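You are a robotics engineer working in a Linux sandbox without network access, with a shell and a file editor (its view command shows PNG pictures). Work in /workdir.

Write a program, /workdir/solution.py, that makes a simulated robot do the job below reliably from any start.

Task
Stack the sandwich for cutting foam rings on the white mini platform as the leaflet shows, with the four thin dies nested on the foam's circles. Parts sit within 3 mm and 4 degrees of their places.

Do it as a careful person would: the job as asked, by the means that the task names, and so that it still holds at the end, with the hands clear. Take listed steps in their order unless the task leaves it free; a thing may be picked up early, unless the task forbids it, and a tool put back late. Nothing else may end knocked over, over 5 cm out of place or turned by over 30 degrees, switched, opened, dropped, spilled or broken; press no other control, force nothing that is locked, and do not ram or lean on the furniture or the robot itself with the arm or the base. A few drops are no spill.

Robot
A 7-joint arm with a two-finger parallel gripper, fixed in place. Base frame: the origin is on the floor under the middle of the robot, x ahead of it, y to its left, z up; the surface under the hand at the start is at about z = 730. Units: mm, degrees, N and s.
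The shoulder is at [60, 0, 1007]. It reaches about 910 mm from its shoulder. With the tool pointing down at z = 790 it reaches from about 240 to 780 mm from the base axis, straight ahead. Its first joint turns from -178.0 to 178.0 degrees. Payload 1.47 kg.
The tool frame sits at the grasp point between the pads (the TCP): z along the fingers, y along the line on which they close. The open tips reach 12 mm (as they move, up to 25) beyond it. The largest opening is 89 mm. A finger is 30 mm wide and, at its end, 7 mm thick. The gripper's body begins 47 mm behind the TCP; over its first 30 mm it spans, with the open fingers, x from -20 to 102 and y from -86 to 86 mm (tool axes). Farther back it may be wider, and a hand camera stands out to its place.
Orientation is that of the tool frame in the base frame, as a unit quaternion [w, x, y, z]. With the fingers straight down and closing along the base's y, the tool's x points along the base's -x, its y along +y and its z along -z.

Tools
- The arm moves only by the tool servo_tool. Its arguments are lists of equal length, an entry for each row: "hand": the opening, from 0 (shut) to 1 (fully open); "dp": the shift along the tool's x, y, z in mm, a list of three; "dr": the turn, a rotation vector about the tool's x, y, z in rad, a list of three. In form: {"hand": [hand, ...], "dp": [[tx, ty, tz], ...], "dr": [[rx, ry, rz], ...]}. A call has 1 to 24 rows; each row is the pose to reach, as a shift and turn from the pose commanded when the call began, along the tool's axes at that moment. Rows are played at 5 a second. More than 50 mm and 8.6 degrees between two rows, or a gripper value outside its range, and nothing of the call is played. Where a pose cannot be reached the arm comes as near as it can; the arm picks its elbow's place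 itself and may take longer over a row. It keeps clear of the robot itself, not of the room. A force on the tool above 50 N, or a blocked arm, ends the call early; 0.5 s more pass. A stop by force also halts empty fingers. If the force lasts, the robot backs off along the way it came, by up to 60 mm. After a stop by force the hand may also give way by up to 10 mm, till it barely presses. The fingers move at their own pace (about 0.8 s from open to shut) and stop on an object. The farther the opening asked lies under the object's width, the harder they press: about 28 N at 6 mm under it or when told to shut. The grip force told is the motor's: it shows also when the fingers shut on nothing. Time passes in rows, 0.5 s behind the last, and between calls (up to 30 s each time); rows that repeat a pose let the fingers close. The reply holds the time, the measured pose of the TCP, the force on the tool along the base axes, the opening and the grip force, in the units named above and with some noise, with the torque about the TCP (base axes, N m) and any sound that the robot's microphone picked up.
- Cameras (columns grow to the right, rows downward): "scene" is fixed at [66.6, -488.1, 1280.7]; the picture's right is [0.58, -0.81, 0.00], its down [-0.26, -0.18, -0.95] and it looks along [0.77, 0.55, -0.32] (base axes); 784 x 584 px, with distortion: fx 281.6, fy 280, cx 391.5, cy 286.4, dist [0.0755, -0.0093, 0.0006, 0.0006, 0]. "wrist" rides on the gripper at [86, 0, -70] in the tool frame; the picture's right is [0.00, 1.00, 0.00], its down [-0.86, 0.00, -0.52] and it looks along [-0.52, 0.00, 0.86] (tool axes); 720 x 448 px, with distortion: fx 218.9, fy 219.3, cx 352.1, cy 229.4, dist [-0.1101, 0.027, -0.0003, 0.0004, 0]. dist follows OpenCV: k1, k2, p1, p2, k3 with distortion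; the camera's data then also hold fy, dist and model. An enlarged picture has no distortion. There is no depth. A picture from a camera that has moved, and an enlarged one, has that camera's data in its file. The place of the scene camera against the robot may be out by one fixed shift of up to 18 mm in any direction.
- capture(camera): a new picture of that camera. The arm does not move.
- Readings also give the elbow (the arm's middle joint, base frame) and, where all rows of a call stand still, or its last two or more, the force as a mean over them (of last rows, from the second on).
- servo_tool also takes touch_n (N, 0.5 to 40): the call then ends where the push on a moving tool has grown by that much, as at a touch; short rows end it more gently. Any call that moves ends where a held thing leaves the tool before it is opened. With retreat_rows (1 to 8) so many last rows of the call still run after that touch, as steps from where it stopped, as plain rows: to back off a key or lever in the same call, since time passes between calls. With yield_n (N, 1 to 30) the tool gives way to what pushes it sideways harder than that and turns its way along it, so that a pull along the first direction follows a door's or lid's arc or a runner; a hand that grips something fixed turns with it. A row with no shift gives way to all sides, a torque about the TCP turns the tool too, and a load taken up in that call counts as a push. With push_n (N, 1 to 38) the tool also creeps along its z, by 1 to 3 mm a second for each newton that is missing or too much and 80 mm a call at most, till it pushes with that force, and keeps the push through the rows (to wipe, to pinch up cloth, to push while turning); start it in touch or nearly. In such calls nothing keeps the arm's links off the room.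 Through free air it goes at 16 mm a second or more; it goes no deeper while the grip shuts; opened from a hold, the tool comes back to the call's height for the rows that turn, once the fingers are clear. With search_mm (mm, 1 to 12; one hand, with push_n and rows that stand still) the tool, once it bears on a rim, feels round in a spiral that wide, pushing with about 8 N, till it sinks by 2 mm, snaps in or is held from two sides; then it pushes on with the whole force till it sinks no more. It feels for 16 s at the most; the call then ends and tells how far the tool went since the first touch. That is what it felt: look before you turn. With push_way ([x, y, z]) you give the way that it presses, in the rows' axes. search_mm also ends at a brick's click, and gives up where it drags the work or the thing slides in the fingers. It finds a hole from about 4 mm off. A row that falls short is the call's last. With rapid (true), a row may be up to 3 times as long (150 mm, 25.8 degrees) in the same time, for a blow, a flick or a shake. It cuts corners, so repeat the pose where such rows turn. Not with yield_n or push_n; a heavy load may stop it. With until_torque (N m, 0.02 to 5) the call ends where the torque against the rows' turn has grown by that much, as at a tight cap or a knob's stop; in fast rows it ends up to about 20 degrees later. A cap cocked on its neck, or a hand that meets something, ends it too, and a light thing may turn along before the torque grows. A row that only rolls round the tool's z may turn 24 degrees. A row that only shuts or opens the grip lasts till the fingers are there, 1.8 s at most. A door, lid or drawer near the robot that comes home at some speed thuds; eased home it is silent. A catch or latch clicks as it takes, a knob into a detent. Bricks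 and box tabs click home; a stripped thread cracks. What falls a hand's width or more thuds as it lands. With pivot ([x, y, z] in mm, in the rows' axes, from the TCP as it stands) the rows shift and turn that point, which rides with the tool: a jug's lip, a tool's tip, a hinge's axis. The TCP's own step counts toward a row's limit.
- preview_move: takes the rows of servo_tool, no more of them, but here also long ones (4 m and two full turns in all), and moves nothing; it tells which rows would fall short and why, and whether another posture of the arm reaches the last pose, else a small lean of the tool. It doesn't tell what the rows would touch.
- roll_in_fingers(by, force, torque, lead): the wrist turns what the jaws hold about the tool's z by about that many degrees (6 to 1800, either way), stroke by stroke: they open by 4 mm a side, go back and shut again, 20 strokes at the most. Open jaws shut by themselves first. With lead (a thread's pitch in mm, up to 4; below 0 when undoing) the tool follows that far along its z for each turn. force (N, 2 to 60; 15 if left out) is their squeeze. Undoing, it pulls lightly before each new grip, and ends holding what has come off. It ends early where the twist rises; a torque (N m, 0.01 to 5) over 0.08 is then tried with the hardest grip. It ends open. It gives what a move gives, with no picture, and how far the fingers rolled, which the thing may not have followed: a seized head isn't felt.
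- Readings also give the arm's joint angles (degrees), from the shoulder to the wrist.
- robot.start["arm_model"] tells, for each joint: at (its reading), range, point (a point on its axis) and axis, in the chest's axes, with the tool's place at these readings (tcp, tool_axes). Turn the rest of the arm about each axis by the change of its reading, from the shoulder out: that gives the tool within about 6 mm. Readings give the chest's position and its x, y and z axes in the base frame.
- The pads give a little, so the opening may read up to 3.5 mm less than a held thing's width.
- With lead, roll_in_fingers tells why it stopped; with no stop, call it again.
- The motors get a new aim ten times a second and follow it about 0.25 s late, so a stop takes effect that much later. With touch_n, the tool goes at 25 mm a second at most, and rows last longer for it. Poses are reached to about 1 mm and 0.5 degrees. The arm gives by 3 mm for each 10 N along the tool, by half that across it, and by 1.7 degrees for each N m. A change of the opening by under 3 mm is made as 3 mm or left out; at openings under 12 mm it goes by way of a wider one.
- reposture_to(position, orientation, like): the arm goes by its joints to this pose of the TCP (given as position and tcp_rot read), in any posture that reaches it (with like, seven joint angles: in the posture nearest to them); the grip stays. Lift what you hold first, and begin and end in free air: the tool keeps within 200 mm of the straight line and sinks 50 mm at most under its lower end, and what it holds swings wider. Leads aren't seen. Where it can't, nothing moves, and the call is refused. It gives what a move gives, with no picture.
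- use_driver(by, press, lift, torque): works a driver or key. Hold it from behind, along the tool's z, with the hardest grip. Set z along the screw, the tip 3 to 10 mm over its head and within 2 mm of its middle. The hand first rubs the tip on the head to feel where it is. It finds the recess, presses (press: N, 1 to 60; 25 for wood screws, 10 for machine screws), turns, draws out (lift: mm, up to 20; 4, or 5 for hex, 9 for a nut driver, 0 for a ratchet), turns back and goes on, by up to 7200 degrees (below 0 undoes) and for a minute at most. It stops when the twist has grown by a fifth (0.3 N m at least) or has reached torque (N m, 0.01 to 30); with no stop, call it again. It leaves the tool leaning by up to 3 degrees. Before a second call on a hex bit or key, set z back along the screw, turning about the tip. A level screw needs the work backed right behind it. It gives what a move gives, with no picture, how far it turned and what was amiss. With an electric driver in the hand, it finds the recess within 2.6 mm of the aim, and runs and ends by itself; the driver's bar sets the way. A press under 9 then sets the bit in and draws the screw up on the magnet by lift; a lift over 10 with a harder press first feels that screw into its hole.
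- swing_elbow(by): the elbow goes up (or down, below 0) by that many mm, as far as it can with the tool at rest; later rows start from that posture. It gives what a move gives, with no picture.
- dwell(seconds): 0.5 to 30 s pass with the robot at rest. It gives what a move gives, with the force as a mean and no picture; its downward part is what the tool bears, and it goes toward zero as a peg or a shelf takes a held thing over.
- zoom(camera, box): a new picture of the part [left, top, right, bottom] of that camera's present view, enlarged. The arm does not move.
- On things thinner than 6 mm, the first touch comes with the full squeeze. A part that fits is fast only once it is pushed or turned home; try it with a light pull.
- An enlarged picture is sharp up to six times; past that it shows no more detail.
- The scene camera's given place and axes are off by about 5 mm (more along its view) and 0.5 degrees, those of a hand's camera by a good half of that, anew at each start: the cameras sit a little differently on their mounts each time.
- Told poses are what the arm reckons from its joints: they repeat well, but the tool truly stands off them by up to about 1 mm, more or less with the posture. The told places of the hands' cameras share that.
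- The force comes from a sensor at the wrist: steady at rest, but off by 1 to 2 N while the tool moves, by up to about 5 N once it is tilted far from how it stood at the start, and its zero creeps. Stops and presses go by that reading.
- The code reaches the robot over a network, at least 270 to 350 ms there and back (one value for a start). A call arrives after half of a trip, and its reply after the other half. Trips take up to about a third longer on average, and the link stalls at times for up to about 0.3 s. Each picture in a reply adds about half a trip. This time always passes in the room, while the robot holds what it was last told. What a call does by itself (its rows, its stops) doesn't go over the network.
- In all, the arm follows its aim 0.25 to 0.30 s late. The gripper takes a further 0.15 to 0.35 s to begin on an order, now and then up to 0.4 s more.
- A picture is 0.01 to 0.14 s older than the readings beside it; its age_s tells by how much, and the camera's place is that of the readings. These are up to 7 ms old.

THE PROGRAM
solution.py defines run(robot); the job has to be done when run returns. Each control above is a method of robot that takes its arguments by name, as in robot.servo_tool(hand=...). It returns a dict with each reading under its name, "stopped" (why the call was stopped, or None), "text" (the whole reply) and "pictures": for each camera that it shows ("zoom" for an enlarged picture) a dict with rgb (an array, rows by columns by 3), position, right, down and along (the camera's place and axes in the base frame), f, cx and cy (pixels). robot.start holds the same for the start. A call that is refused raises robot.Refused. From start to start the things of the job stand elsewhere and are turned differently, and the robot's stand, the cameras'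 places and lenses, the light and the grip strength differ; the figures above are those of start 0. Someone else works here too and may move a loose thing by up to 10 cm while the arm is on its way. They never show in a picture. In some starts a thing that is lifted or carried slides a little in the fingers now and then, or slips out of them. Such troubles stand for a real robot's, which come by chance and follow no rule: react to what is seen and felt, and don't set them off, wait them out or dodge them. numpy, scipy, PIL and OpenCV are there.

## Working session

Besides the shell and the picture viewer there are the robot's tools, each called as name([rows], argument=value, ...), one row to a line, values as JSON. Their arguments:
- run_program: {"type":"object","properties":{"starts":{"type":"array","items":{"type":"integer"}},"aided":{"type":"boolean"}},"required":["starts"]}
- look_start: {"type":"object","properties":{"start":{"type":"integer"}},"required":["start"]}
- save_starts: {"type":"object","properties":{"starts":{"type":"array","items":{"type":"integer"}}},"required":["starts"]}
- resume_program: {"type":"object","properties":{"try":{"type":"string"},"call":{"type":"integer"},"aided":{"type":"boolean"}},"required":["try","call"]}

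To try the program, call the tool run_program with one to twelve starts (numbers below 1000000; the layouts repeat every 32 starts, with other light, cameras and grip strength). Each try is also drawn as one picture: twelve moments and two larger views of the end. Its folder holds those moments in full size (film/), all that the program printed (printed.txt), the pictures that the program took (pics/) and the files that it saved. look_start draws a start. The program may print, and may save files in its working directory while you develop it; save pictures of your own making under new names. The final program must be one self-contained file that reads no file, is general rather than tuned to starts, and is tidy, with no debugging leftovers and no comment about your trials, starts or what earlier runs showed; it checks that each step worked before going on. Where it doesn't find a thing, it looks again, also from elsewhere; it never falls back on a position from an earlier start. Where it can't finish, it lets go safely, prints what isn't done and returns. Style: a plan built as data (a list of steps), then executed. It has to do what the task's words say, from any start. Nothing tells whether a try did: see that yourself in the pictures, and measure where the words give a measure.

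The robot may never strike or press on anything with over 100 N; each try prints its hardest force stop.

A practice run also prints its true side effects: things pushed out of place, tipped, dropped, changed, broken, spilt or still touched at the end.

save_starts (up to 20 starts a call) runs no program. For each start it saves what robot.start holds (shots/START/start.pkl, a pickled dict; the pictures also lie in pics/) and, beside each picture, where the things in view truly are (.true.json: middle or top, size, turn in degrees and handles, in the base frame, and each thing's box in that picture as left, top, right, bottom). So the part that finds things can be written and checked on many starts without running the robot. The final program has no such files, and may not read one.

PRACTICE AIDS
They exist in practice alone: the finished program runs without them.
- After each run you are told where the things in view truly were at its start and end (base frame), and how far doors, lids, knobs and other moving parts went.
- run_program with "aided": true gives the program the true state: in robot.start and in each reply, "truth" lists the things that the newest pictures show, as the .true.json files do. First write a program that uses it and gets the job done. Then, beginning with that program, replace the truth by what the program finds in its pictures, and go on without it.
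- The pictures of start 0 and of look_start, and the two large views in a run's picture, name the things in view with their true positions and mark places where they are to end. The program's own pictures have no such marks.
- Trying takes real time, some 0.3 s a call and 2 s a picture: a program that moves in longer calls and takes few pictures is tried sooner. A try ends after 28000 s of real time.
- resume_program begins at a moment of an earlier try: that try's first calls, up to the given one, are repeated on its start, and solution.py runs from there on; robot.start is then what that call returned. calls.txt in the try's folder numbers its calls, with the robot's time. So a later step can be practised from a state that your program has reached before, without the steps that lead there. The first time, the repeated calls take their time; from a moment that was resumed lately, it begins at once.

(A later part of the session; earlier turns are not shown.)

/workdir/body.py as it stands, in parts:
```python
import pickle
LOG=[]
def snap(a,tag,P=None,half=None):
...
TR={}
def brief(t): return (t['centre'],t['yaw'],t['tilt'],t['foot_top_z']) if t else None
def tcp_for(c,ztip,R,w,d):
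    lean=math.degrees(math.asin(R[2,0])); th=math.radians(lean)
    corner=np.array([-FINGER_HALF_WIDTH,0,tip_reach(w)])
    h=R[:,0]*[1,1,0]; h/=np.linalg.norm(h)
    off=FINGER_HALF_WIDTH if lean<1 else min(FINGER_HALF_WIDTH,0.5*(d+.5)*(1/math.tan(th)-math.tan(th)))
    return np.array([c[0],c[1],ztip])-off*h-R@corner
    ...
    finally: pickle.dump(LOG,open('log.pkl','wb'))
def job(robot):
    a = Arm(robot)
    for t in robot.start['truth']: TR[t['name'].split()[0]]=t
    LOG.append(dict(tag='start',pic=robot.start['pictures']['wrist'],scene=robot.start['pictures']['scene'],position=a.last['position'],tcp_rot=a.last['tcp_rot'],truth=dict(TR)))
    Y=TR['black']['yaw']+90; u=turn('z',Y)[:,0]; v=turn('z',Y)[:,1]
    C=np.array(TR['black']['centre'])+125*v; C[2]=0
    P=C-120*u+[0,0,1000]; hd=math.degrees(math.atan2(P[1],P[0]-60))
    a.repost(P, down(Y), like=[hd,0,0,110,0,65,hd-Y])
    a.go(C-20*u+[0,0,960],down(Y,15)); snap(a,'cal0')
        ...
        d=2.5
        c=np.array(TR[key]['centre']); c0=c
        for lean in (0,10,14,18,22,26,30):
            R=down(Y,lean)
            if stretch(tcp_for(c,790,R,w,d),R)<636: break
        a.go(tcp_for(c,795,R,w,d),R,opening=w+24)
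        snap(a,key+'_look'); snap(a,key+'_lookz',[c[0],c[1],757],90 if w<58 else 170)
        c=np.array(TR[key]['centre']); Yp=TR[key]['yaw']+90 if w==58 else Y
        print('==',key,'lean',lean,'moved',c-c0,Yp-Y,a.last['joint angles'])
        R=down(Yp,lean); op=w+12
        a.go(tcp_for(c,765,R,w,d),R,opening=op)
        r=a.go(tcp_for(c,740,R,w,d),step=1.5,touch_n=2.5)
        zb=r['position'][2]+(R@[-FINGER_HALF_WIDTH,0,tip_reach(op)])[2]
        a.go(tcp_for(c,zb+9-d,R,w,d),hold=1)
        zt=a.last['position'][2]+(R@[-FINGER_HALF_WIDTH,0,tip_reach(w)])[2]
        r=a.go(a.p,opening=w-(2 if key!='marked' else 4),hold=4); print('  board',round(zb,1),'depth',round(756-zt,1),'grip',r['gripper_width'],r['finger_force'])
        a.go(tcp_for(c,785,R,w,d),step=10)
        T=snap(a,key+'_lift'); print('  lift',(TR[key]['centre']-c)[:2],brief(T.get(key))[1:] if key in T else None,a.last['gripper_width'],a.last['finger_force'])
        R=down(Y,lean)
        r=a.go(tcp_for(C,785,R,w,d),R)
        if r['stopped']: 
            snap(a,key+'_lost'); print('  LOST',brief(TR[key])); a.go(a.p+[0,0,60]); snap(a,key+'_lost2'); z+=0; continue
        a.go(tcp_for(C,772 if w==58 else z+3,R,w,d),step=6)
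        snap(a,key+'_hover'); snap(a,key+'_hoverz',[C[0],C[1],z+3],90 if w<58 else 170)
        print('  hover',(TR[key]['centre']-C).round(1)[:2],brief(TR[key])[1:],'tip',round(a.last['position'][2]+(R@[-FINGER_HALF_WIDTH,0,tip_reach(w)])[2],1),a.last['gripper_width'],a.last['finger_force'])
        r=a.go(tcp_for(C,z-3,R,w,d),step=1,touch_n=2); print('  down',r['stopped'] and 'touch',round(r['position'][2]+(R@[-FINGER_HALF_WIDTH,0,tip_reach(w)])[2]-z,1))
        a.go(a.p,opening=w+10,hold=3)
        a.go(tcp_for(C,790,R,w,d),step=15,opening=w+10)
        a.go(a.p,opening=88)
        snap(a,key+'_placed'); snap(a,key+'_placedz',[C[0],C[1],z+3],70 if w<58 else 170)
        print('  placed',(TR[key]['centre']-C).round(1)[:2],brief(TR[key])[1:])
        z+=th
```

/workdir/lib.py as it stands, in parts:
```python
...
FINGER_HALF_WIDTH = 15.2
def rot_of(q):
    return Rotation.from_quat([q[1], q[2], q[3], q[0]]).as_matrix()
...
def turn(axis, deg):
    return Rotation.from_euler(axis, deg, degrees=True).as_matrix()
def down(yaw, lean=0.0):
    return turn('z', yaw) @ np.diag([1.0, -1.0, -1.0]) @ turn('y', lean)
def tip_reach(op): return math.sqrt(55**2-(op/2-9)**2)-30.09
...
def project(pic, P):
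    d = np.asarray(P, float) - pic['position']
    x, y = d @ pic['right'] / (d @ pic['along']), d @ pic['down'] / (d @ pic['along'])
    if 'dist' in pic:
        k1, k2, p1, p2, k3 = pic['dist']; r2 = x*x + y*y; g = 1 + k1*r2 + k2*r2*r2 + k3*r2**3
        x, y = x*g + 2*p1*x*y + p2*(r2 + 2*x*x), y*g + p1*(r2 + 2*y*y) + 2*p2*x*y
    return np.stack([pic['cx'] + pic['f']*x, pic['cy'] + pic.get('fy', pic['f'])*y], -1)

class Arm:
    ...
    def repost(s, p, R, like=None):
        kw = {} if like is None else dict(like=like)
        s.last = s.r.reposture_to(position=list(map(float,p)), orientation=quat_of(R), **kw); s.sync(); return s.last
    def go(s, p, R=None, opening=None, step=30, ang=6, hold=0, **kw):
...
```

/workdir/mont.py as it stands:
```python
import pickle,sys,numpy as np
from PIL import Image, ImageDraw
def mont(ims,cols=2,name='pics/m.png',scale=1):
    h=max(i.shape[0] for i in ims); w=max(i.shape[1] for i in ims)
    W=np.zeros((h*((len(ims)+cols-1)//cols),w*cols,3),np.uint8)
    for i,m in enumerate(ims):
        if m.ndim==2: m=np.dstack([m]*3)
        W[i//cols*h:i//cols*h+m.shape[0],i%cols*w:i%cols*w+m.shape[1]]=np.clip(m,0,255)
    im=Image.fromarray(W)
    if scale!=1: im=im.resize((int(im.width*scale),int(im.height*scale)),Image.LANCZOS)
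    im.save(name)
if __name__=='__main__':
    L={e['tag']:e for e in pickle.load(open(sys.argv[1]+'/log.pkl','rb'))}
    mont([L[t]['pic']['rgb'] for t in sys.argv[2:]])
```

View /workdir/pics/m.png

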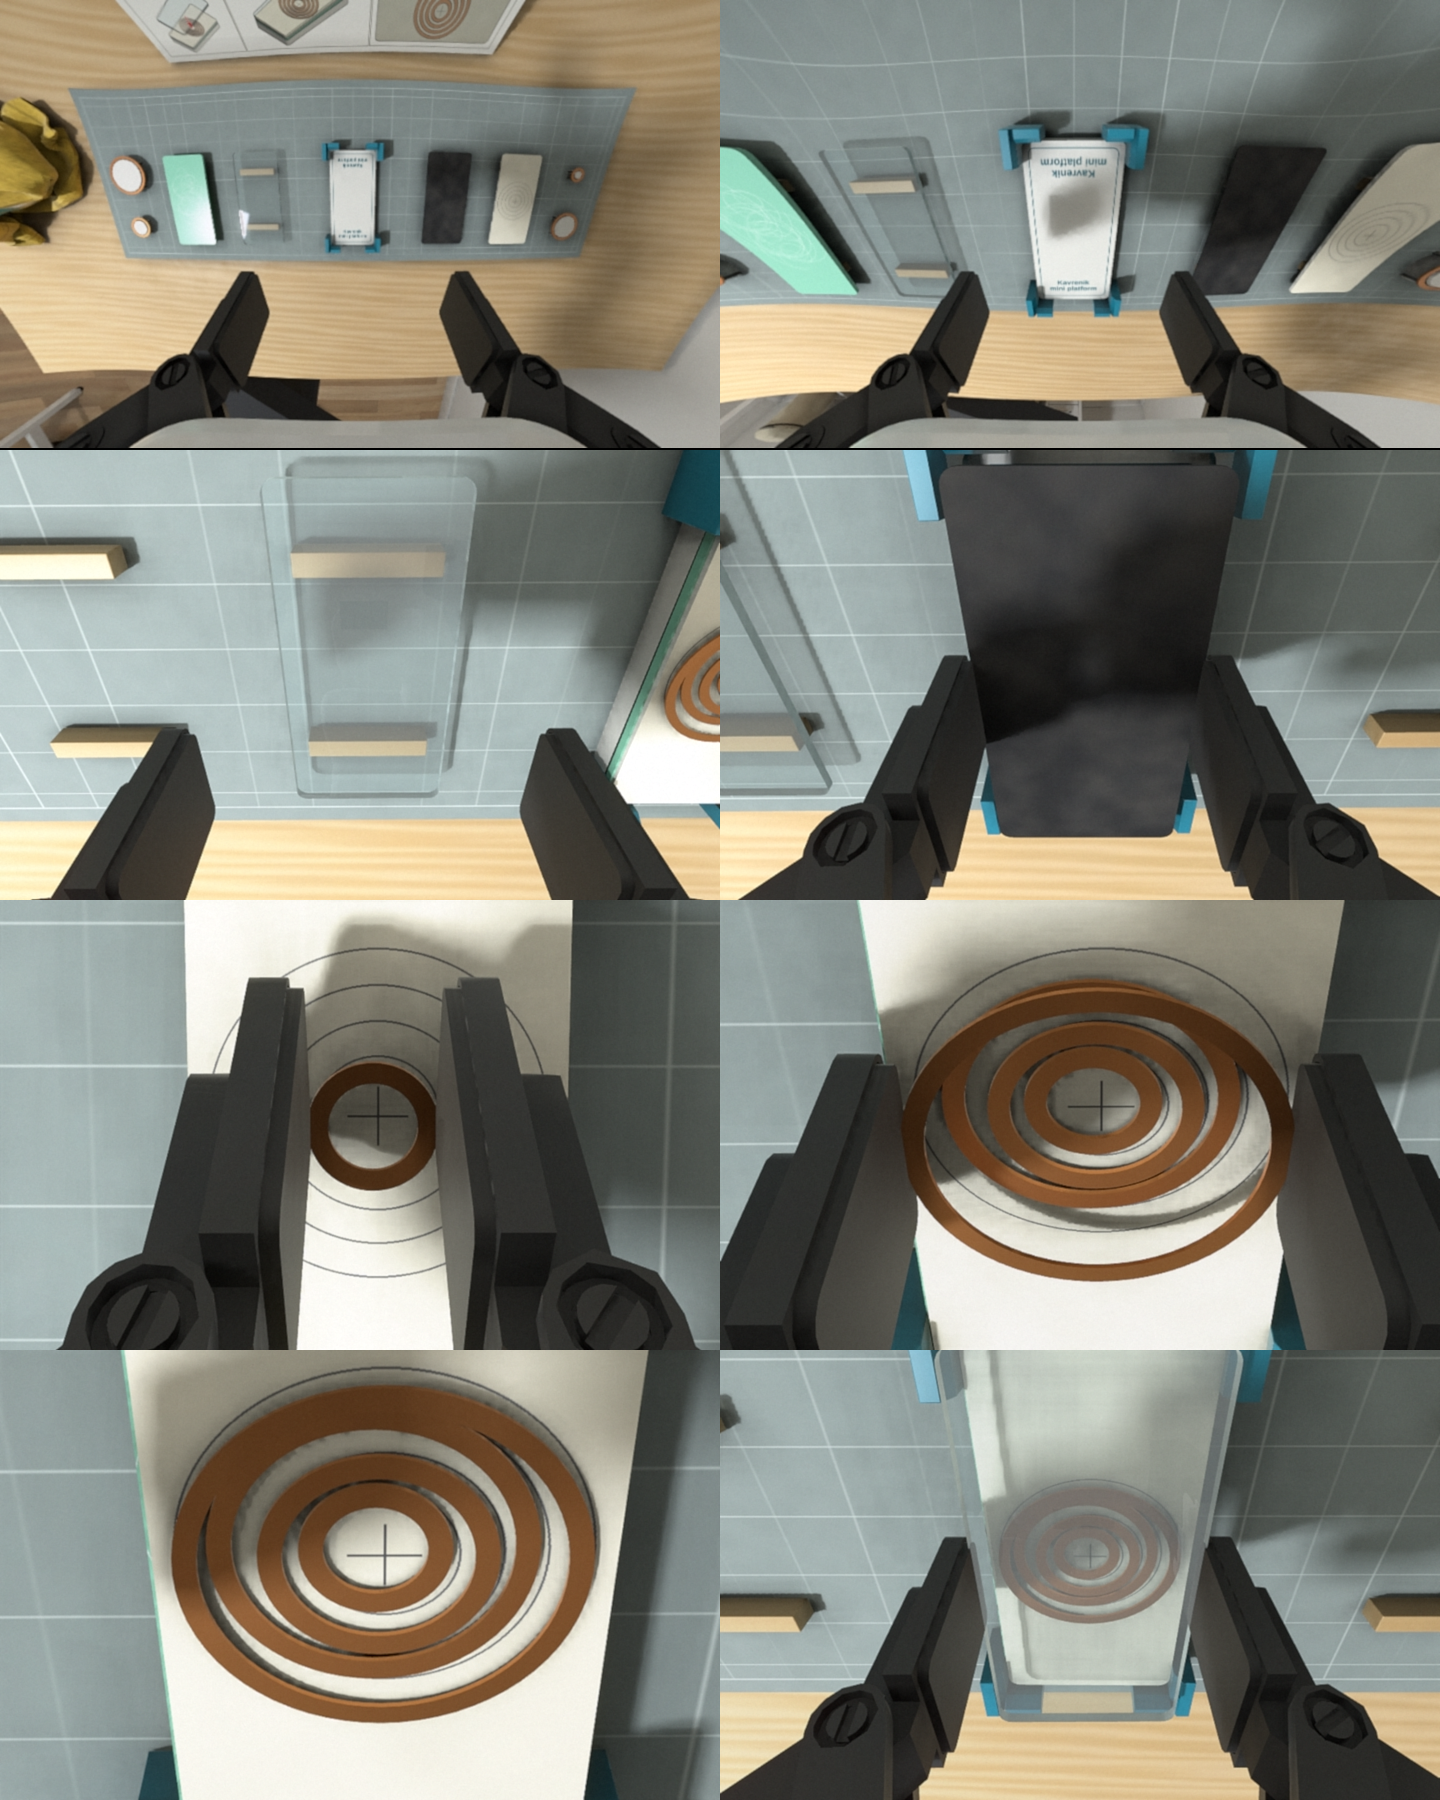

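```bash
cd /workdir; cp body.py body_aided.py; python3 - <<'E'
s=open('body_aided.py').read()
head=s[:s.index('def job(robot)')]
open('head.py','w').write(head)
open('body.py','w').write(head+'''
def tipz(a,op): return round(a.last['position'][2]+(rot_of(a.last['tcp_rot'])@[-FINGER_HALF_WIDTH*(a.R[2,0]>.02),0,tip_reach(op)])[2],1)
def job(robot):
    a = Arm(robot)
    for t in robot.start['truth']: TR[t['name'].split()[0]]=t
    a.repost([470,-95,1000], down(0), like=[0,0,0,110,0,65,0]); R=down(0)
    for key,w,spot in (('black',58,(600,-158)),('medium',41,(690,-300)),('tiny',19,(690,-380))):
        d=2.5
        a.go(tcp_for(TR[key]['centre'],795,R,w,d),R,opening=w+12); snap(a,'x'); c=TR[key]['centre']
        a.go(tcp_for(c,756-d,R,w,d),step=8)
        for op in ((w+4,w+.2,w+4,w-.1,w+4,w-.3,w+4,w-.5,w+4,w-.8,w+4,w-.5) if key=='black' else (w-2,)):
            r=a.go(a.p,opening=op,hold=4)
            if op<w+1: print(op,r['gripper_width'],r['finger_force'],end=' | ')
        a.go(tcp_for(c,775,R,w,d),step=10)
        Rs=down(90) if key=='black' else R
        if key=='black': spot=(695,-200)
        a.go(tcp_for(spot,785,Rs,w,d),Rs); snap(a,'x'); print('\\ncarried',brief(TR[key]),a.last['finger_force'])
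        a.go(tcp_for(spot,755,Rs,w,d)); a.go(tcp_for(spot,740,Rs,w,d),step=1,touch_n=2); zb=tipz(a,w)
        a.go(a.p,opening=w+8,hold=3); snap(a,'x'); print('laid',zb,brief(TR[key]))
        for dz in (0.4,-0.3,-1.0):
            c=TR[key]['centre']
            a.go(tcp_for(c,zb+dz,Rs,w,d),opening=w+6,hold=2); t=tipz(a,w)
            r=a.go(a.p,opening=w-2,hold=4); print('  pinch',dz,t,tipz(a,w),r['gripper_width'],r['finger_force'],r['contact_force'],end=' ')
            r=a.go(tcp_for(c,zb+12,Rs,w,d),step=4); snap(a,key+'_p'); print(r['finger_force'],brief(TR[key]))
            if key=='black' and dz==-1.0:
                r=a.go(a.p,opening=0,hold=8); print('hard',r['gripper_width'],r['finger_force']); snap(a,'hard')
            a.go(tcp_for(c,740,Rs,w,d),step=1,touch_n=2); a.go(a.p,opening=w+6,hold=3); snap(a,'x')
        a.go(a.p+[0,0,40])
''')
E
cat lib.py body.py > solution.py
```

```text
(no output)
```

run_program(starts=[0], aided=true)

```text
start 0: the program ran to its end; ended at 205 s after 115 calls; force stops 0; side effects: none; picture: runs/009_start0/film.png
truly, at the start (base frame, mm): black card spacer middle [592.0, -220.0, 756.0], turned -90.0 degrees; green mini pad middle [592.0, 130.0, 757.0], turned -90.0 degrees; marked foam strip middle [592.0, -320.0, 757.0], turned -90.0 degrees; tiny copper circle die middle [630.0, -410.0, 757.0], turned -90.0 degrees; small copper circle die middle [555.0, 220.0, 757.0], turned -90.0 degrees; medium copper circle die middle [555.0, -410.0, 757.0], turned -90.0 degrees; large copper circle die middle [630.0, 220.0, 757.0], turned -90.0 degrees; clear mini pad middle [592.0, 30.0, 757.0], turned -90.0 degrees; white mini platform middle [592.0, -95.0, 752.0], turned -90.0 degrees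; thin die board middle [620.0, -95.0, 750.0], turned -90.0 degrees; yellow t-shirt middle [635.0, 416.0, 758.0], its own corners (two of the hem, then the upper outer ends) [[698.0, 398.0, 732.0], [669.0, 485.0, 732.0], [639.0, 512.0, 731.0], [679.0, 334.0, 731.0]], the middle of its top edge [535.0, 437.0, 732.0], 21% lying open
truly, at the end (base frame, mm): black card spacer middle [697.0, -201.0, 748.0], turned 0.0 degrees; marked foam strip middle [592.0, -320.0, 757.0], turned -90.0 degrees; tiny copper circle die middle [680.0, -382.0, 748.0], turned -90.0 degrees; medium copper circle die middle [691.0, -304.0, 748.0], turned -94.0 degrees; clear mini pad middle [592.0, 30.0, 757.0], turned -90.0 degrees; thin die board middle [620.0, -95.0, 750.0], turned -90.0 degrees; white mini platform middle [592.0, -95.0, 752.0], turned -90.0 degrees; die sandwich leaflet middle [884.0, -86.0, 863.0], turned -84.0 degrees
58.2 58.0 0.1 | 57.9 58.0 0.0 | 57.7 58.0 0.0 | 57.5 58.0 0.0 | 57.2 58.0 1.4 | 57.5 58.0 0.6 | 
carried ([695.0, -201.0, 789.0], 0.0, 0, [788.0, 789.0]) 0.2
laid 747.2 ([696.0, -201.0, 748.0], 0.0, 0, [747.0, 748.0])
  pinch 0.4 747.0 748.1 56.0 0.0 [0.6, -0.2, 1.7] 0.0 ([696.0, -201.0, 748.0], 0.0, 0, [747.0, 748.0])
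  pinch -0.3 747.3 748.1 56.0 0.0 [0.2, 0.1, 2.4] 0.1 ([696.0, -201.0, 748.0], 0.0, 0, [747.0, 748.0])
  pinch -1.0 746.1 747.8 56.0 0.6 [-0.6, 0.3, 2.3] 0.1 ([697.0, -201.0, 748.0], 0.0, 0, [747.0, 748.0])
hard 0.0 22.8
39 40.9 18.2 | 
carried ([691.0, -300.0, 788.0], -90.0, 0, [788.0, 789.0]) 18.2
laid 747.1 ([691.0, -301.0, 748.0], -90.0, 0, [747.0, 748.0])
  pinch 0.4 747.0 747.7 39.5 1.0 [0.0, -0.2, 1.0] 0.0 ([691.0, -301.0, 748.0], -90.0, 0, [747.0, 748.0])
  pinch -0.3 746.6 748.3 38.8 0.0 [-0.4, 0.6, 2.4] 0.1 ([691.0, -304.0, 748.0], -93.0, 0, [747.0, 748.0])
  pinch -1.0 746.4 747.5 40.1 1.8 [0.0, -0.3, 2.0] 0.1 ([691.0, -304.0, 748.0], -94.0, 0, [747.0, 748.0])
17 18.8 17.8 | SHORT [ 690.  -380.   809.9] [669.9, -388.6, 806.4] 18.8 0]]

carried ([671.0, -389.0, 785.0], -90.0, 0, [785.0, 786.0]) 18.4
SHORT [ 690.  -380.   779.9] [672.7, -385.6, 799.7] 18.8 0]]
SHORT [ 690.  -380.   764.9] [678.0, -381.6, 784.9] 18.8 0]]
laid 760.0 ([679.0, -381.0, 748.0], -90.0, 0, [747.0, 748.0])
  pinch 0.4 759.9 759.9 16.7 0.1 [-0.3, 0.0, -0.1] 0.1 ([679.0, -381.0, 748.0], -90.0, 0, [747.0, 748.0])
  pinch -0.3 759.6 759.7 17.3 0.0 [-0.6, -0.1, -0.2] 0.0 ([679.0, -382.0, 748.0], -90.0, 0, [747.0, 748.0])
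  pinch -1.0 759.2 759.1 17.3 0.1 [-0.4, 0.1, -0.3] SHORT [ 679.  -382.   796.9] [677.6, -381.2, 793.2] 17.3 0]]
0.1 ([679.0, -382.0, 748.0], -90.0, 0, [747.0, 748.0])
```

```bash
cd /workdir; python3 - <<'E'
s=open('body_aided.py').read()
s=s.replace("import pickle\n","""import pickle, builtins
OUT=open('out.txt','w')
def say(*a): builtins.print(*a,file=OUT,flush=True)
""")
s=s.replace("print('==',key,'lean'","if np.abs(c-c0).max()>1.5 and key!='tiny': print('MOVED',key,c-c0,Yp-Y)\n        say('==',key,'lean'")
s=s.replace("print('  board'","say('  board'").replace("print('  lift'","say('  lift'").replace("print('  hover'","say('  hover'").replace("print('  down'","say('  down'")
s=s.replace("print('  placed',","if np.abs((TR[key]['centre']-C)[:2]).max()>3: print('OFF',key,TR[key]['centre']-C)\n        say('  placed',")
s=s.replace("r=a.go(a.p,opening=w-(2 if key!='marked' else 4),hold=4)","r=a.go(a.p,opening=w-{'marked':4,'black':1.0}.get(key,2),hold=4)")
open('body.py','w').write(s)
E
sed -i "s/if 'as much as was asked' not in (s.last\['stopped'\] or ''): print('SHORT'.*/if 'as much as was asked' not in (s.last['stopped'] or ''): print('SHORT', p.round(1), s.last['position'], s.last['gripper_width'], s.last['clock'], s.last['stopped'], s.last.get('sound'))/" lib.py
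cat lib.py body.py > solution.py
```

```text
(no output)
```

run_program(starts=[2,3,6,7,8,9,10,11,12,13], aided=true)

```text
start 2: the program ran to its end; ended at 260 s after 163 calls; force stops 0; side effects: none; picture: runs/010_start2/film.png
truly, at the start (base frame, mm): black card spacer middle [574.0, 334.0, 756.0], turned -45.0 degrees; green mini pad middle [327.0, 581.0, 757.0], turned -45.0 degrees; marked foam strip middle [645.0, 263.0, 757.0], turned -45.0 degrees; tiny copper circle die middle [735.0, 226.0, 757.0], turned -45.0 degrees; small copper circle die middle [237.0, 619.0, 757.0], turned -45.0 degrees; medium copper circle die middle [682.0, 173.0, 757.0], turned -45.0 degrees; large copper circle die middle [290.0, 672.0, 757.0], turned -45.0 degrees; clear mini pad middle [397.0, 511.0, 757.0], turned -45.0 degrees
truly, at the end (base frame, mm): black card spacer middle [486.0, 423.0, 757.0], turned -45.0 degrees; green mini pad middle [485.0, 422.0, 759.0], turned -45.0 degrees; marked foam strip middle [486.0, 423.0, 762.0], turned -45.0 degrees; tiny copper circle die middle [486.0, 423.0, 763.0], turned -45.0 degrees; small copper circle die middle [486.0, 423.0, 763.0], turned -45.0 degrees; medium copper circle die middle [486.0, 423.0, 763.0], turned -45.0 degrees; large copper circle die middle [486.0, 423.0, 763.0], turned -45.0 degrees; clear mini pad middle [486.0, 422.0, 765.0], turned -45.0 degrees; white mini platform middle [486.0, 423.0, 752.0], turned -45.0 degrees; thin die board middle [506.0, 442.0, 750.0], turned -45.0 degrees; die sandwich leaflet middle [656.0, 628.0, 863.0], turned -46.0 degrees

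start 3: the program ran to its end; ended at 265 s after 163 calls; force stops 0; side effects: none; picture: runs/010_start3/film.png
truly, at the start (base frame, mm): black card spacer middle [592.0, -270.0, 756.0], turned -90.0 degrees; green mini pad middle [592.0, 80.0, 757.0], turned -90.0 degrees; marked foam strip middle [592.0, -370.0, 757.0], turned -90.0 degrees; small copper circle die middle [555.0, 170.0, 757.0], turned -90.0 degrees; medium copper circle die middle [555.0, -460.0, 757.0], turned -90.0 degrees; large copper circle die middle [630.0, 170.0, 757.0], turned -90.0 degrees; clear mini pad middle [592.0, -20.0, 757.0], turned -90.0 degrees; white mini platform middle [592.0, -145.0, 752.0], turned -90.0 degrees; thin die board middle [620.0, -145.0, 750.0], turned -90.0 degrees
truly, at the end (base frame, mm): black card spacer middle [592.0, -145.0, 757.0], turned -90.0 degrees; green mini pad middle [592.0, -145.0, 759.0], turned -90.0 degrees; marked foam strip middle [592.0, -145.0, 762.0], turned -90.0 degrees; tiny copper circle die middle [594.0, -145.0, 763.0], turned -90.0 degrees; small copper circle die middle [594.0, -146.0, 763.0], turned -89.0 degrees; medium copper circle die middle [592.0, -146.0, 763.0], turned -90.0 degrees; large copper circle die middle [593.0, -146.0, 763.0], turned -90.0 degrees; clear mini pad middle [592.0, -145.0, 765.0], turned -90.0 degrees; white mini platform middle [592.0, -145.0, 752.0], turned -90.0 degrees; thin die board middle [620.0, -145.0, 750.0], turned -90.0 degrees; die sandwich leaflet middle [891.0, -146.0, 863.0], turned -93.0 degrees

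start 6: the program ran to its end; ended at 243 s after 163 calls; force stops 0; side effects: none; picture: runs/010_start6/film.png
truly, at the start (base frame, mm): black card spacer middle [542.0, -320.0, 756.0], turned -90.0 degrees; green mini pad middle [542.0, 30.0, 757.0], turned -90.0 degrees; marked foam strip middle [542.0, -420.0, 757.0], turned -90.0 degrees; tiny copper circle die middle [580.0, -510.0, 757.0], turned -90.0 degrees; small copper circle die middle [505.0, 120.0, 757.0], turned -90.0 degrees; medium copper circle die middle [505.0, -510.0, 757.0], turned -90.0 degrees; large copper circle die middle [580.0, 120.0, 757.0], turned -90.0 degrees; clear mini pad middle [542.0, -70.0, 757.0], turned -90.0 degrees; white mini platform middle [542.0, -195.0, 752.0], turned -90.0 degrees; thin die board middle [570.0, -195.0, 750.0], turned -90.0 degrees; yellow t-shirt middle [585.0, 316.0, 758.0], its own corners (two of the hem, then the upper outer ends) [[648.0, 298.0, 732.0], [619.0, 385.0, 732.0], [589.0, 412.0, 731.0], [629.0, 234.0, 731.0]], the middle of its top edge [485.0, 337.0, 732.0], 21% lying open; die sandwich leaflet middle [833.0, -107.0, 863.0], turned -89.0 degrees
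truly, at the end (base frame, mm): black card spacer middle [543.0, -195.0, 757.0], turned -90.0 degrees; green mini pad middle [542.0, -195.0, 759.0], turned -90.0 degrees; marked foam strip middle [543.0, -194.0, 762.0], turned -90.0 degrees; tiny copper circle die middle [543.0, -195.0, 763.0], turned -90.0 degrees; small copper circle die middle [542.0, -195.0, 763.0], turned -90.0 degrees; medium copper circle die middle [543.0, -195.0, 763.0], turned -90.0 degrees; large copper circle die middle [543.0, -196.0, 763.0], turned -89.0 degrees; clear mini pad middle [541.0, -195.0, 765.0], turned -90.0 degrees; white mini platform middle [542.0, -195.0, 752.0], turned -90.0 degrees; thin die board middle [570.0, -195.0, 750.0], turned -90.0 degrees; die sandwich leaflet middle [833.0, -107.0, 863.0], turned -89.0 degrees

start 7: the program ran to its end; ended at 272 s after 163 calls; force stops 0; side effects: none; picture: runs/010_start7/film.png
truly, at the start (base frame, mm): black card spacer middle [539.0, 369.0, 756.0], turned -45.0 degrees; green mini pad middle [291.0, 617.0, 757.0], turned -45.0 degrees; marked foam strip middle [610.0, 298.0, 757.0], turned -45.0 degrees; small copper circle die middle [202.0, 654.0, 757.0], turned -45.0 degrees; medium copper circle die middle [647.0, 209.0, 757.0], turned -45.0 degrees; large copper circle die middle [255.0, 707.0, 757.0], turned -45.0 degrees; clear mini pad middle [362.0, 546.0, 757.0], turned -45.0 degrees; white mini platform middle [450.0, 457.0, 752.0], turned -45.0 degrees; thin die board middle [470.0, 477.0, 750.0], turned -45.0 degrees
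truly, at the end (base frame, mm): black card spacer middle [450.0, 458.0, 757.0], turned -45.0 degrees; green mini pad middle [451.0, 457.0, 759.0], turned -45.0 degrees; marked foam strip middle [451.0, 458.0, 762.0], turned -45.0 degrees; tiny copper circle die middle [451.0, 457.0, 763.0], turned -45.0 degrees; small copper circle die middle [451.0, 458.0, 763.0], turned -45.0 degrees; medium copper circle die middle [451.0, 457.0, 763.0], turned -45.0 degrees; large copper circle die middle [451.0, 457.0, 763.0], turned -45.0 degrees; clear mini pad middle [451.0, 458.0, 765.0], turned -45.0 degrees; white mini platform middle [451.0, 457.0, 752.0], turned -45.0 degrees; thin die board middle [470.0, 477.0, 750.0], turned -45.0 degrees; die sandwich leaflet middle [668.0, 612.0, 863.0], turned -46.0 degrees

start 8: the program ran to its end; ended at 252 s after 157 calls; force stops 0; side effects: none; picture: runs/010_start8/film.png
truly, at the start (base frame, mm): black card spacer middle [610.0, 298.0, 756.0], turned -45.0 degrees; green mini pad middle [362.0, 546.0, 757.0], turned -45.0 degrees; marked foam strip middle [680.0, 228.0, 757.0], turned -45.0 degrees; small copper circle die middle [272.0, 583.0, 757.0], turned -45.0 degrees; medium copper circle die middle [718.0, 138.0, 757.0], turned -45.0 degrees; large copper circle die middle [325.0, 636.0, 757.0], turned -45.0 degrees; clear mini pad middle [433.0, 475.0, 757.0], turned -45.0 degrees; white mini platform middle [521.0, 387.0, 752.0], turned -45.0 degrees; thin die board middle [541.0, 407.0, 750.0], turned -45.0 degrees
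truly, at the end (base frame, mm): black card spacer middle [521.0, 387.0, 757.0], turned -45.0 degrees; green mini pad middle [522.0, 387.0, 759.0], turned -45.0 degrees; marked foam strip middle [521.0, 387.0, 762.0], turned -45.0 degrees; tiny copper circle die middle [555.0, 360.0, 748.0], turned -53.0 degrees; small copper circle die middle [522.0, 387.0, 763.0], turned -45.0 degrees; medium copper circle die middle [522.0, 387.0, 763.0], turned -45.0 degrees; large copper circle die middle [523.0, 387.0, 763.0], turned -45.0 degrees; clear mini pad middle [522.0, 387.0, 765.0], turned -45.0 degrees; white mini platform middle [521.0, 386.0, 752.0], turned -45.0 degrees; thin die board middle [541.0, 407.0, 750.0], turned -45.0 degrees; die sandwich leaflet middle [692.0, 645.0, 863.0], turned -43.0 degrees
SHORT [523.3 388.1 812.2] [524.7, 387.3, 812.2] 17.2 130.7 stopped in row 11: the held thing left the tool; the commanded pose is now the measured one None
  LOST ([555.0, 360.0, 748.0], -53.0, 0, [747.0, 748.0])

start 9: the program ran to its end; ended at 251 s after 163 calls; force stops 0; side effects: none; picture: runs/010_start9/film.png
truly, at the start (base frame, mm): black card spacer middle [542.0, -220.0, 756.0], turned -90.0 degrees; green mini pad middle [542.0, 130.0, 757.0], turned -90.0 degrees; marked foam strip middle [542.0, -320.0, 757.0], turned -90.0 degrees; small copper circle die middle [505.0, 220.0, 757.0], turned -90.0 degrees; medium copper circle die middle [505.0, -410.0, 757.0], turned -90.0 degrees; large copper circle die middle [580.0, 220.0, 757.0], turned -90.0 degrees; clear mini pad middle [542.0, 30.0, 757.0], turned -90.0 degrees
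truly, at the end (base frame, mm): black card spacer middle [542.0, -95.0, 757.0], turned -90.0 degrees; green mini pad middle [542.0, -95.0, 759.0], turned -90.0 degrees; marked foam strip middle [542.0, -95.0, 762.0], turned -90.0 degrees; tiny copper circle die middle [541.0, -95.0, 763.0], turned -90.0 degrees; small copper circle die middle [541.0, -94.0, 763.0], turned -90.0 degrees; medium copper circle die middle [543.0, -95.0, 763.0], turned -90.0 degrees; large copper circle die middle [541.0, -95.0, 763.0], turned -90.0 degrees; clear mini pad middle [542.0, -95.0, 765.0], turned -90.0 degrees; white mini platform middle [542.0, -95.0, 752.0], turned -90.0 degrees; thin die board middle [570.0, -95.0, 750.0], turned -90.0 degrees; die sandwich leaflet middle [844.0, -125.0, 863.0], turned -95.0 degrees

start 10: the program ran to its end; ended at 257 s after 163 calls; force stops 0; side effects: none; picture: runs/010_start10/film.png
truly, at the start (base frame, mm): black card spacer middle [592.0, -120.0, 756.0], turned -90.0 degrees; green mini pad middle [592.0, 230.0, 757.0], turned -90.0 degrees; marked foam strip middle [592.0, -220.0, 757.0], turned -90.0 degrees; tiny copper circle die middle [630.0, -310.0, 757.0], turned -90.0 degrees; small copper circle die middle [555.0, 320.0, 757.0], turned -90.0 degrees; medium copper circle die middle [555.0, -310.0, 757.0], turned -90.0 degrees; large copper circle die middle [630.0, 320.0, 757.0], turned -90.0 degrees; clear mini pad middle [592.0, 130.0, 757.0], turned -90.0 degrees; white mini platform middle [592.0, 5.0, 752.0], turned -90.0 degrees; thin die board middle [620.0, 5.0, 750.0], turned -90.0 degrees
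truly, at the end (base frame, mm): black card spacer middle [593.0, 5.0, 757.0], turned -90.0 degrees; green mini pad middle [593.0, 5.0, 759.0], turned -90.0 degrees; marked foam strip middle [592.0, 5.0, 762.0], turned -90.0 degrees; tiny copper circle die middle [592.0, 4.0, 763.0], turned -84.0 degrees; small copper circle die middle [592.0, 4.0, 763.0], turned -90.0 degrees; medium copper circle die middle [593.0, 5.0, 763.0], turned -90.0 degrees; large copper circle die middle [593.0, 4.0, 763.0], turned -89.0 degrees; clear mini pad middle [592.0, 5.0, 765.0], turned -90.0 degrees; white mini platform middle [592.0, 5.0, 752.0], turned -90.0 degrees; thin die board middle [620.0, 5.0, 750.0], turned -90.0 degrees; die sandwich leaflet middle [896.0, -25.0, 863.0], turned -95.0 degrees

start 11: the program ran to its end; ended at 254 s after 163 calls; force stops 0; side effects: none; picture: runs/010_start11/film.png
truly, at the start (base frame, mm): black card spacer middle [574.0, 334.0, 756.0], turned -45.0 degrees; green mini pad middle [327.0, 581.0, 757.0], turned -45.0 degrees; marked foam strip middle [645.0, 263.0, 757.0], turned -45.0 degrees; tiny copper circle die middle [735.0, 226.0, 757.0], turned -45.0 degrees; small copper circle die middle [237.0, 619.0, 757.0], turned -45.0 degrees; medium copper circle die middle [682.0, 173.0, 757.0], turned -45.0 degrees; large copper circle die middle [290.0, 672.0, 757.0], turned -45.0 degrees; clear mini pad middle [397.0, 511.0, 757.0], turned -45.0 degrees; white mini platform middle [486.0, 422.0, 752.0], turned -45.0 degrees; thin die board middle [506.0, 442.0, 750.0], turned -45.0 degrees
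truly, at the end (base frame, mm): black card spacer middle [486.0, 423.0, 757.0], turned -45.0 degrees; green mini pad middle [485.0, 423.0, 759.0], turned -45.0 degrees; marked foam strip middle [486.0, 422.0, 762.0], turned -45.0 degrees; tiny copper circle die middle [484.0, 424.0, 763.0], turned -45.0 degrees; small copper circle die middle [485.0, 423.0, 763.0], turned -45.0 degrees; medium copper circle die middle [486.0, 424.0, 763.0], turned -45.0 degrees; large copper circle die middle [486.0, 424.0, 763.0], turned -44.0 degrees; clear mini pad middle [486.0, 423.0, 765.0], turned -45.0 degrees; white mini platform middle [486.0, 422.0, 752.0], turned -45.0 degrees; thin die board middle [506.0, 442.0, 750.0], turned -45.0 degrees; die sandwich leaflet middle [676.0, 637.0, 863.0], turned -49.0 degrees

start 12: the program ran to its end; ended at 258 s after 163 calls; force stops 0; side effects: none; picture: runs/010_start12/film.png
truly, at the start (base frame, mm): black card spacer middle [542.0, -270.0, 756.0], turned -90.0 degrees; green mini pad middle [542.0, 80.0, 757.0], turned -90.0 degrees; marked foam strip middle [542.0, -370.0, 757.0], turned -90.0 degrees; tiny copper circle die middle [580.0, -460.0, 757.0], turned -90.0 degrees; small copper circle die middle [505.0, 170.0, 757.0], turned -90.0 degrees; medium copper circle die middle [505.0, -460.0, 757.0], turned -90.0 degrees; large copper circle die middle [580.0, 170.0, 757.0], turned -90.0 degrees; clear mini pad middle [542.0, -20.0, 757.0], turned -90.0 degrees; white mini platform middle [542.0, -145.0, 752.0], turned -90.0 degrees; thin die board middle [570.0, -145.0, 750.0], turned -90.0 degrees
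truly, at the end (base frame, mm): green mini pad middle [542.0, -145.0, 759.0], turned -90.0 degrees; marked foam strip middle [542.0, -144.0, 762.0], turned -90.0 degrees; tiny copper circle die middle [542.0, -144.0, 763.0], turned -90.0 degrees; small copper circle die middle [543.0, -145.0, 763.0], turned -90.0 degrees; medium copper circle die middle [542.0, -145.0, 763.0], turned -90.0 degrees; large copper circle die middle [543.0, -146.0, 763.0], turned -89.0 degrees; clear mini pad middle [542.0, -145.0, 765.0], turned -90.0 degrees; white mini platform middle [542.0, -145.0, 752.0], turned -90.0 degrees; thin die board middle [570.0, -145.0, 750.0], turned -90.0 degrees; die sandwich leaflet middle [810.0, -69.0, 863.0], turned -91.0 degrees

start 13: the program ran to its end; ended at 285 s after 163 calls; force stops 0; side effects: none; picture: runs/010_start13/film.png
truly, at the start (base frame, mm): black card spacer middle [645.0, 263.0, 756.0], turned -45.0 degrees; green mini pad middle [397.0, 511.0, 757.0], turned -45.0 degrees; marked foam strip middle [716.0, 192.0, 757.0], turned -45.0 degrees; tiny copper circle die middle [806.0, 156.0, 757.0], turned -45.0 degrees; medium copper circle die middle [753.0, 103.0, 757.0], turned -45.0 degrees; large copper circle die middle [361.0, 601.0, 757.0], turned -45.0 degrees; clear mini pad middle [468.0, 440.0, 757.0], turned -45.0 degrees; white mini platform middle [556.0, 351.0, 752.0], turned -45.0 degrees; thin die board middle [576.0, 371.0, 750.0], turned -45.0 degrees
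truly, at the end (base frame, mm): black card spacer middle [557.0, 351.0, 757.0], turned -45.0 degrees; green mini pad middle [557.0, 351.0, 759.0], turned -45.0 degrees; marked foam strip middle [557.0, 351.0, 762.0], turned -45.0 degrees; tiny copper circle die middle [557.0, 352.0, 763.0], turned -46.0 degrees; small copper circle die middle [557.0, 351.0, 763.0], turned -45.0 degrees; medium copper circle die middle [557.0, 351.0, 763.0], turned -45.0 degrees; large copper circle die middle [557.0, 350.0, 763.0], turned -45.0 degrees; clear mini pad middle [557.0, 351.0, 765.0], turned -45.0 degrees; white mini platform middle [557.0, 352.0, 752.0], turned -45.0 degrees; thin die board middle [576.0, 371.0, 750.0], turned -45.0 degrees; die sandwich leaflet middle [749.0, 564.0, 863.0], turned -41.0 degrees
```

```bash
cd /workdir; python3 - <<'E'
import re,glob
for s in (2,3,6,7,8,9,10,11,12,13):
    t=open(f'runs/010_start{s}/out.txt').read()
    out=[]
    for b in t.split('== ')[1:]:
        k=b.split()[0]
        g=re.search(r'depth (\S+) grip (\S+) (\S+)',b)
        h=re.search(r'hover \[(.*?)\] \((\S+), (\d+), \[(\S+), (\S+)\]\) tip (\S+) (\S+) (\S+)',b)
        if k=='black': out.append(f'card F={g[3]}')
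        if not h: out.append(k+' LOST '+b.replace('\n',' ')[:260]); continue
        mid=(float(h[4])+float(h[5]))/2-{'green':1.5,'clear':1.5,'marked':1}.get(k,.5)
        dz=mid-float(h[6])-float(g[1]); xy=[float(x) for x in h[1].split()]
        if abs(dz)>1.1 or int(h[3])>1 or max(map(abs,xy))>1.7: out.append(f'{k} xy{xy} yaw{h[2]} tilt{h[3]} dz{dz:.1f} d{g[1]}')
    print(s,out)
E
```

```text
2 ['card F=1.6']
3 ['card F=2.3', 'marked xy[0.0, 0.0] yaw-90.0 tilt1 dz1.3 d2.2', 'tiny xy[2.0, 0.0] yaw-90.0 tilt0 dz0.2 d2.6', 'small xy[2.0, 0.0] yaw-89.0 tilt0 dz0.3 d2.4']
6 ['card F=2.5']
7 ['card F=2.9']
8 ['card F=2.3', 'tiny LOST tiny lean 10 moved [0. 0. 0.] 0.0 [10.9, 59.7, 5.7, 52.3, 0.7, 59.6, -32.0]   board 747.2 depth 2.7 grip 18.8 17.5   lift [ 0. -1.] (-45.0, 0, [787.0, 788.0]) 18.8 17.9 ']
9 ['card F=2.3']
10 ['card F=2.6', 'medium xy[0.0, 0.0] yaw-90.0 tilt2 dz1.1 d2.7']
11 ['card F=2.3']
12 ['card F=2.4']
13 ['card F=2.2']
```

```bash
cd /workdir; python3 - <<'E'
import pickle,glob,numpy as np
for d in sorted(glob.glob('runs/008*')+glob.glob('runs/010*')):
    L=pickle.load(open(d+'/log.pkl','rb'))
    first={}; done=set(); out=[]
    for e in L:
        if e['tag'].endswith('_lift'): done.add(e['tag'][:-5])
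        for k,t in e['truth'].items():
            if k in done: continue
            v=np.array(t['centre']+[t.get('yaw',0)])
            if k in first and np.abs(v-first[k]).max()>1.5: out.append((e['tag'],k,(v-first[k]).tolist()))
            first[k]=v
    print(d,out)
E
sed -i 's/        d=2.5/        d=6.0/; s/772 if w==58 else z+3/770 if w==58 else z+3/' body.py; cat lib.py body.py > solution.py
cat > slides.py <<'E'
import re,glob,sys
for d in sorted(glob.glob(f'runs/{sys.argv[1]}_*')):
    t=open(d+'/out.txt').read()
    out=[]
    for b in t.split('== ')[1:]:
        k=b.split()[0]
        g=re.search(r'depth (\S+) grip (\S+) (\S+)',b)
        h=re.search(r'hover \[(.*?)\] \((\S+), (\d+), \[(\S+), (\S+)\]\) tip (\S+) (\S+) (\S+)',b)
        if not h: out.append(k+' LOST '+b.replace('\n',' ')[:260]); continue
        mid=(float(h[4])+float(h[5]))/2-{'green':1.5,'clear':1.5,'marked':1}.get(k,.5)
        dz=mid-float(h[6])-float(g[1]); xy=[float(x) for x in h[1].split()]
        pl=[float(x) for x in re.search(r'placed \[(.*?)\]',b)[1].split()]
        if abs(dz)>1.1 or int(h[3])>1 or max(map(abs,xy))>1.7 or max(abs(a-b) for a,b in zip(xy,pl))>1.2: out.append(f'{k} xy{xy} yaw{h[2]} tilt{h[3]} dz{dz:.1f} d{g[1]} placed{pl}')
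    print(d,out)
E
```

```text
runs/008_start0 []
runs/008_start1 []
runs/008_start4 []
runs/008_start5 []
runs/010_start10 []
runs/010_start11 []
runs/010_start12 []
runs/010_start13 []
runs/010_start2 []
runs/010_start3 []
runs/010_start6 []
runs/010_start7 []
runs/010_start8 []
runs/010_start9 []
```

run_program(starts=[8,1,3,10], aided=true)

```text
start 8: the program ran to its end; ended at 257 s after 163 calls; force stops 0; side effects: none; picture: runs/011_start8/film.png
truly, at the start (base frame, mm): black card spacer middle [610.0, 298.0, 756.0], turned -45.0 degrees; green mini pad middle [362.0, 546.0, 757.0], turned -45.0 degrees; marked foam strip middle [680.0, 228.0, 757.0], turned -45.0 degrees; small copper circle die middle [272.0, 583.0, 757.0], turned -45.0 degrees; medium copper circle die middle [718.0, 138.0, 757.0], turned -45.0 degrees; large copper circle die middle [325.0, 636.0, 757.0], turned -45.0 degrees; clear mini pad middle [433.0, 475.0, 757.0], turned -45.0 degrees; white mini platform middle [521.0, 387.0, 752.0], turned -45.0 degrees; thin die board middle [541.0, 407.0, 750.0], turned -45.0 degrees
truly, at the end (base frame, mm): black card spacer middle [522.0, 387.0, 757.0], turned -45.0 degrees; green mini pad middle [522.0, 387.0, 759.0], turned -45.0 degrees; marked foam strip middle [522.0, 387.0, 762.0], turned -45.0 degrees; tiny copper circle die middle [522.0, 387.0, 763.0], turned -45.0 degrees; small copper circle die middle [522.0, 386.0, 763.0], turned -45.0 degrees; medium copper circle die middle [523.0, 387.0, 763.0], turned -45.0 degrees; large copper circle die middle [523.0, 388.0, 763.0], turned -45.0 degrees; clear mini pad middle [521.0, 387.0, 765.0], turned -45.0 degrees; white mini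 platform middle [521.0, 387.0, 752.0], turned -45.0 degrees; thin die board middle [541.0, 407.0, 750.0], turned -45.0 degrees; die sandwich leaflet middle [692.0, 645.0, 863.0], turned -43.0 degrees

start 1: the program ran to its end; ended at 256 s after 163 calls; force stops 0; side effects: none; picture: runs/011_start1/film.png
truly, at the start (base frame, mm): black card spacer middle [542.0, -220.0, 756.0], turned -90.0 degrees; green mini pad middle [542.0, 130.0, 757.0], turned -90.0 degrees; marked foam strip middle [542.0, -320.0, 757.0], turned -90.0 degrees; tiny copper circle die middle [580.0, -410.0, 757.0], turned -90.0 degrees; small copper circle die middle [505.0, 220.0, 757.0], turned -90.0 degrees; medium copper circle die middle [505.0, -410.0, 757.0], turned -90.0 degrees; large copper circle die middle [580.0, 220.0, 757.0], turned -90.0 degrees; clear mini pad middle [542.0, 30.0, 757.0], turned -90.0 degrees; white mini platform middle [542.0, -95.0, 752.0], turned -90.0 degrees; thin die board middle [570.0, -95.0, 750.0], turned -90.0 degrees
truly, at the end (base frame, mm): green mini pad middle [543.0, -95.0, 759.0], turned -90.0 degrees; marked foam strip middle [542.0, -95.0, 762.0], turned -90.0 degrees; tiny copper circle die middle [542.0, -94.0, 763.0], turned -90.0 degrees; small copper circle die middle [542.0, -95.0, 763.0], turned -90.0 degrees; medium copper circle die middle [544.0, -94.0, 763.0], turned -90.0 degrees; large copper circle die middle [541.0, -94.0, 763.0], turned -90.0 degrees; clear mini pad middle [542.0, -95.0, 765.0], turned -90.0 degrees; white mini platform middle [542.0, -95.0, 752.0], turned -90.0 degrees; thin die board middle [570.0, -95.0, 750.0], turned -90.0 degrees; die sandwich leaflet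 middle [841.0, -199.0, 863.0], turned -93.0 degrees

start 3: the program ran to its end; ended at 265 s after 163 calls; force stops 0; side effects: none; picture: runs/011_start3/film.png
truly, at the start (base frame, mm): black card spacer middle [592.0, -270.0, 756.0], turned -90.0 degrees; green mini pad middle [592.0, 80.0, 757.0], turned -90.0 degrees; marked foam strip middle [592.0, -370.0, 757.0], turned -90.0 degrees; small copper circle die middle [555.0, 170.0, 757.0], turned -90.0 degrees; medium copper circle die middle [555.0, -460.0, 757.0], turned -90.0 degrees; large copper circle die middle [630.0, 170.0, 757.0], turned -90.0 degrees; clear mini pad middle [592.0, -20.0, 757.0], turned -90.0 degrees; white mini platform middle [592.0, -145.0, 752.0], turned -90.0 degrees; thin die board middle [620.0, -145.0, 750.0], turned -90.0 degrees
truly, at the end (base frame, mm): green mini pad middle [592.0, -145.0, 759.0], turned -90.0 degrees; marked foam strip middle [592.0, -145.0, 762.0], turned -90.0 degrees; tiny copper circle die middle [592.0, -145.0, 763.0], turned -90.0 degrees; small copper circle die middle [594.0, -145.0, 763.0], turned -89.0 degrees; medium copper circle die middle [593.0, -145.0, 763.0], turned -90.0 degrees; large copper circle die middle [591.0, -145.0, 763.0], turned -90.0 degrees; clear mini pad middle [592.0, -144.0, 765.0], turned -90.0 degrees; white mini platform middle [592.0, -145.0, 752.0], turned -90.0 degrees; thin die board middle [620.0, -145.0, 750.0], turned -90.0 degrees; die sandwich leaflet middle [891.0, -146.0, 863.0], turned -93.0 degrees

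start 10: the program ran to its end; ended at 258 s after 163 calls; force stops 0; side effects: none; picture: runs/011_start10/film.png
truly, at the start (base frame, mm): black card spacer middle [592.0, -120.0, 756.0], turned -90.0 degrees; green mini pad middle [592.0, 230.0, 757.0], turned -90.0 degrees; marked foam strip middle [592.0, -220.0, 757.0], turned -90.0 degrees; tiny copper circle die middle [630.0, -310.0, 757.0], turned -90.0 degrees; small copper circle die middle [555.0, 320.0, 757.0], turned -90.0 degrees; medium copper circle die middle [555.0, -310.0, 757.0], turned -90.0 degrees; large copper circle die middle [630.0, 320.0, 757.0], turned -90.0 degrees; clear mini pad middle [592.0, 130.0, 757.0], turned -90.0 degrees; white mini platform middle [592.0, 5.0, 752.0], turned -90.0 degrees; thin die board middle [620.0, 5.0, 750.0], turned -90.0 degrees
truly, at the end (base frame, mm): green mini pad middle [593.0, 5.0, 759.0], turned -90.0 degrees; marked foam strip middle [592.0, 5.0, 762.0], turned -90.0 degrees; tiny copper circle die middle [593.0, 6.0, 763.0], turned -90.0 degrees; small copper circle die middle [591.0, 5.0, 763.0], turned -95.0 degrees; medium copper circle die middle [593.0, 5.0, 763.0], turned -90.0 degrees; large copper circle die middle [591.0, 5.0, 763.0], turned -90.0 degrees; clear mini pad middle [592.0, 5.0, 765.0], turned -90.0 degrees; white mini platform middle [592.0, 5.0, 752.0], turned -90.0 degrees; thin die board middle [620.0, 5.0, 750.0], turned -90.0 degrees; die sandwich leaflet middle [896.0, -25.0, 863.0], turned -95.0 degrees
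```

```bash
cd /workdir; python3 slides.py 011; python3 - <<'E'
import pickle,numpy as np,cv2,sys
sys.path.insert(0,'.')
from lib import *
from mont import mont
def ortho(pic,C,Y,z,ur,vr,res):
    u=turn('z',Y)[:,0]; v=turn('z',Y)[:,1]
    U,V=np.meshgrid(np.arange(ur[1],ur[0],-res),np.arange(vr[1],vr[0],-res),indexing='ij')
    P=np.array([C[0],C[1],z])+U[...,None]*u+V[...,None]*v
    m=project(pic,P).astype(np.float32)
    return cv2.remap(pic['rgb'],m[...,0],m[...,1],cv2.INTER_CUBIC)
L={e['tag']:e for e in pickle.load(open('runs/011_start10/log.pkl','rb'))}
mont([ortho(L[t]['pic'],(620,5),0,747,(-140,140),(-390,390),.5) for t in('cal0','green_placed')],cols=1)
E
```

```text
runs/011_start1 ['medium xy[2.0, 0.0] yaw-90.0 tilt0 dz-0.1 d6.4 placed[2.0, 0.0]', 'large xy[-1.0, 0.0] yaw-90.0 tilt0 dz-1.8 d5.5 placed[-1.0, 1.0]']
runs/011_start10 ['small xy[-1.0, 0.0] yaw-94.0 tilt0 dz1.8 d5.4 placed[-1.0, 0.0]']
runs/011_start3 ['small xy[2.0, 0.0] yaw-89.0 tilt0 dz0.4 d5.5 placed[2.0, 0.0]']
runs/011_start8 []
```

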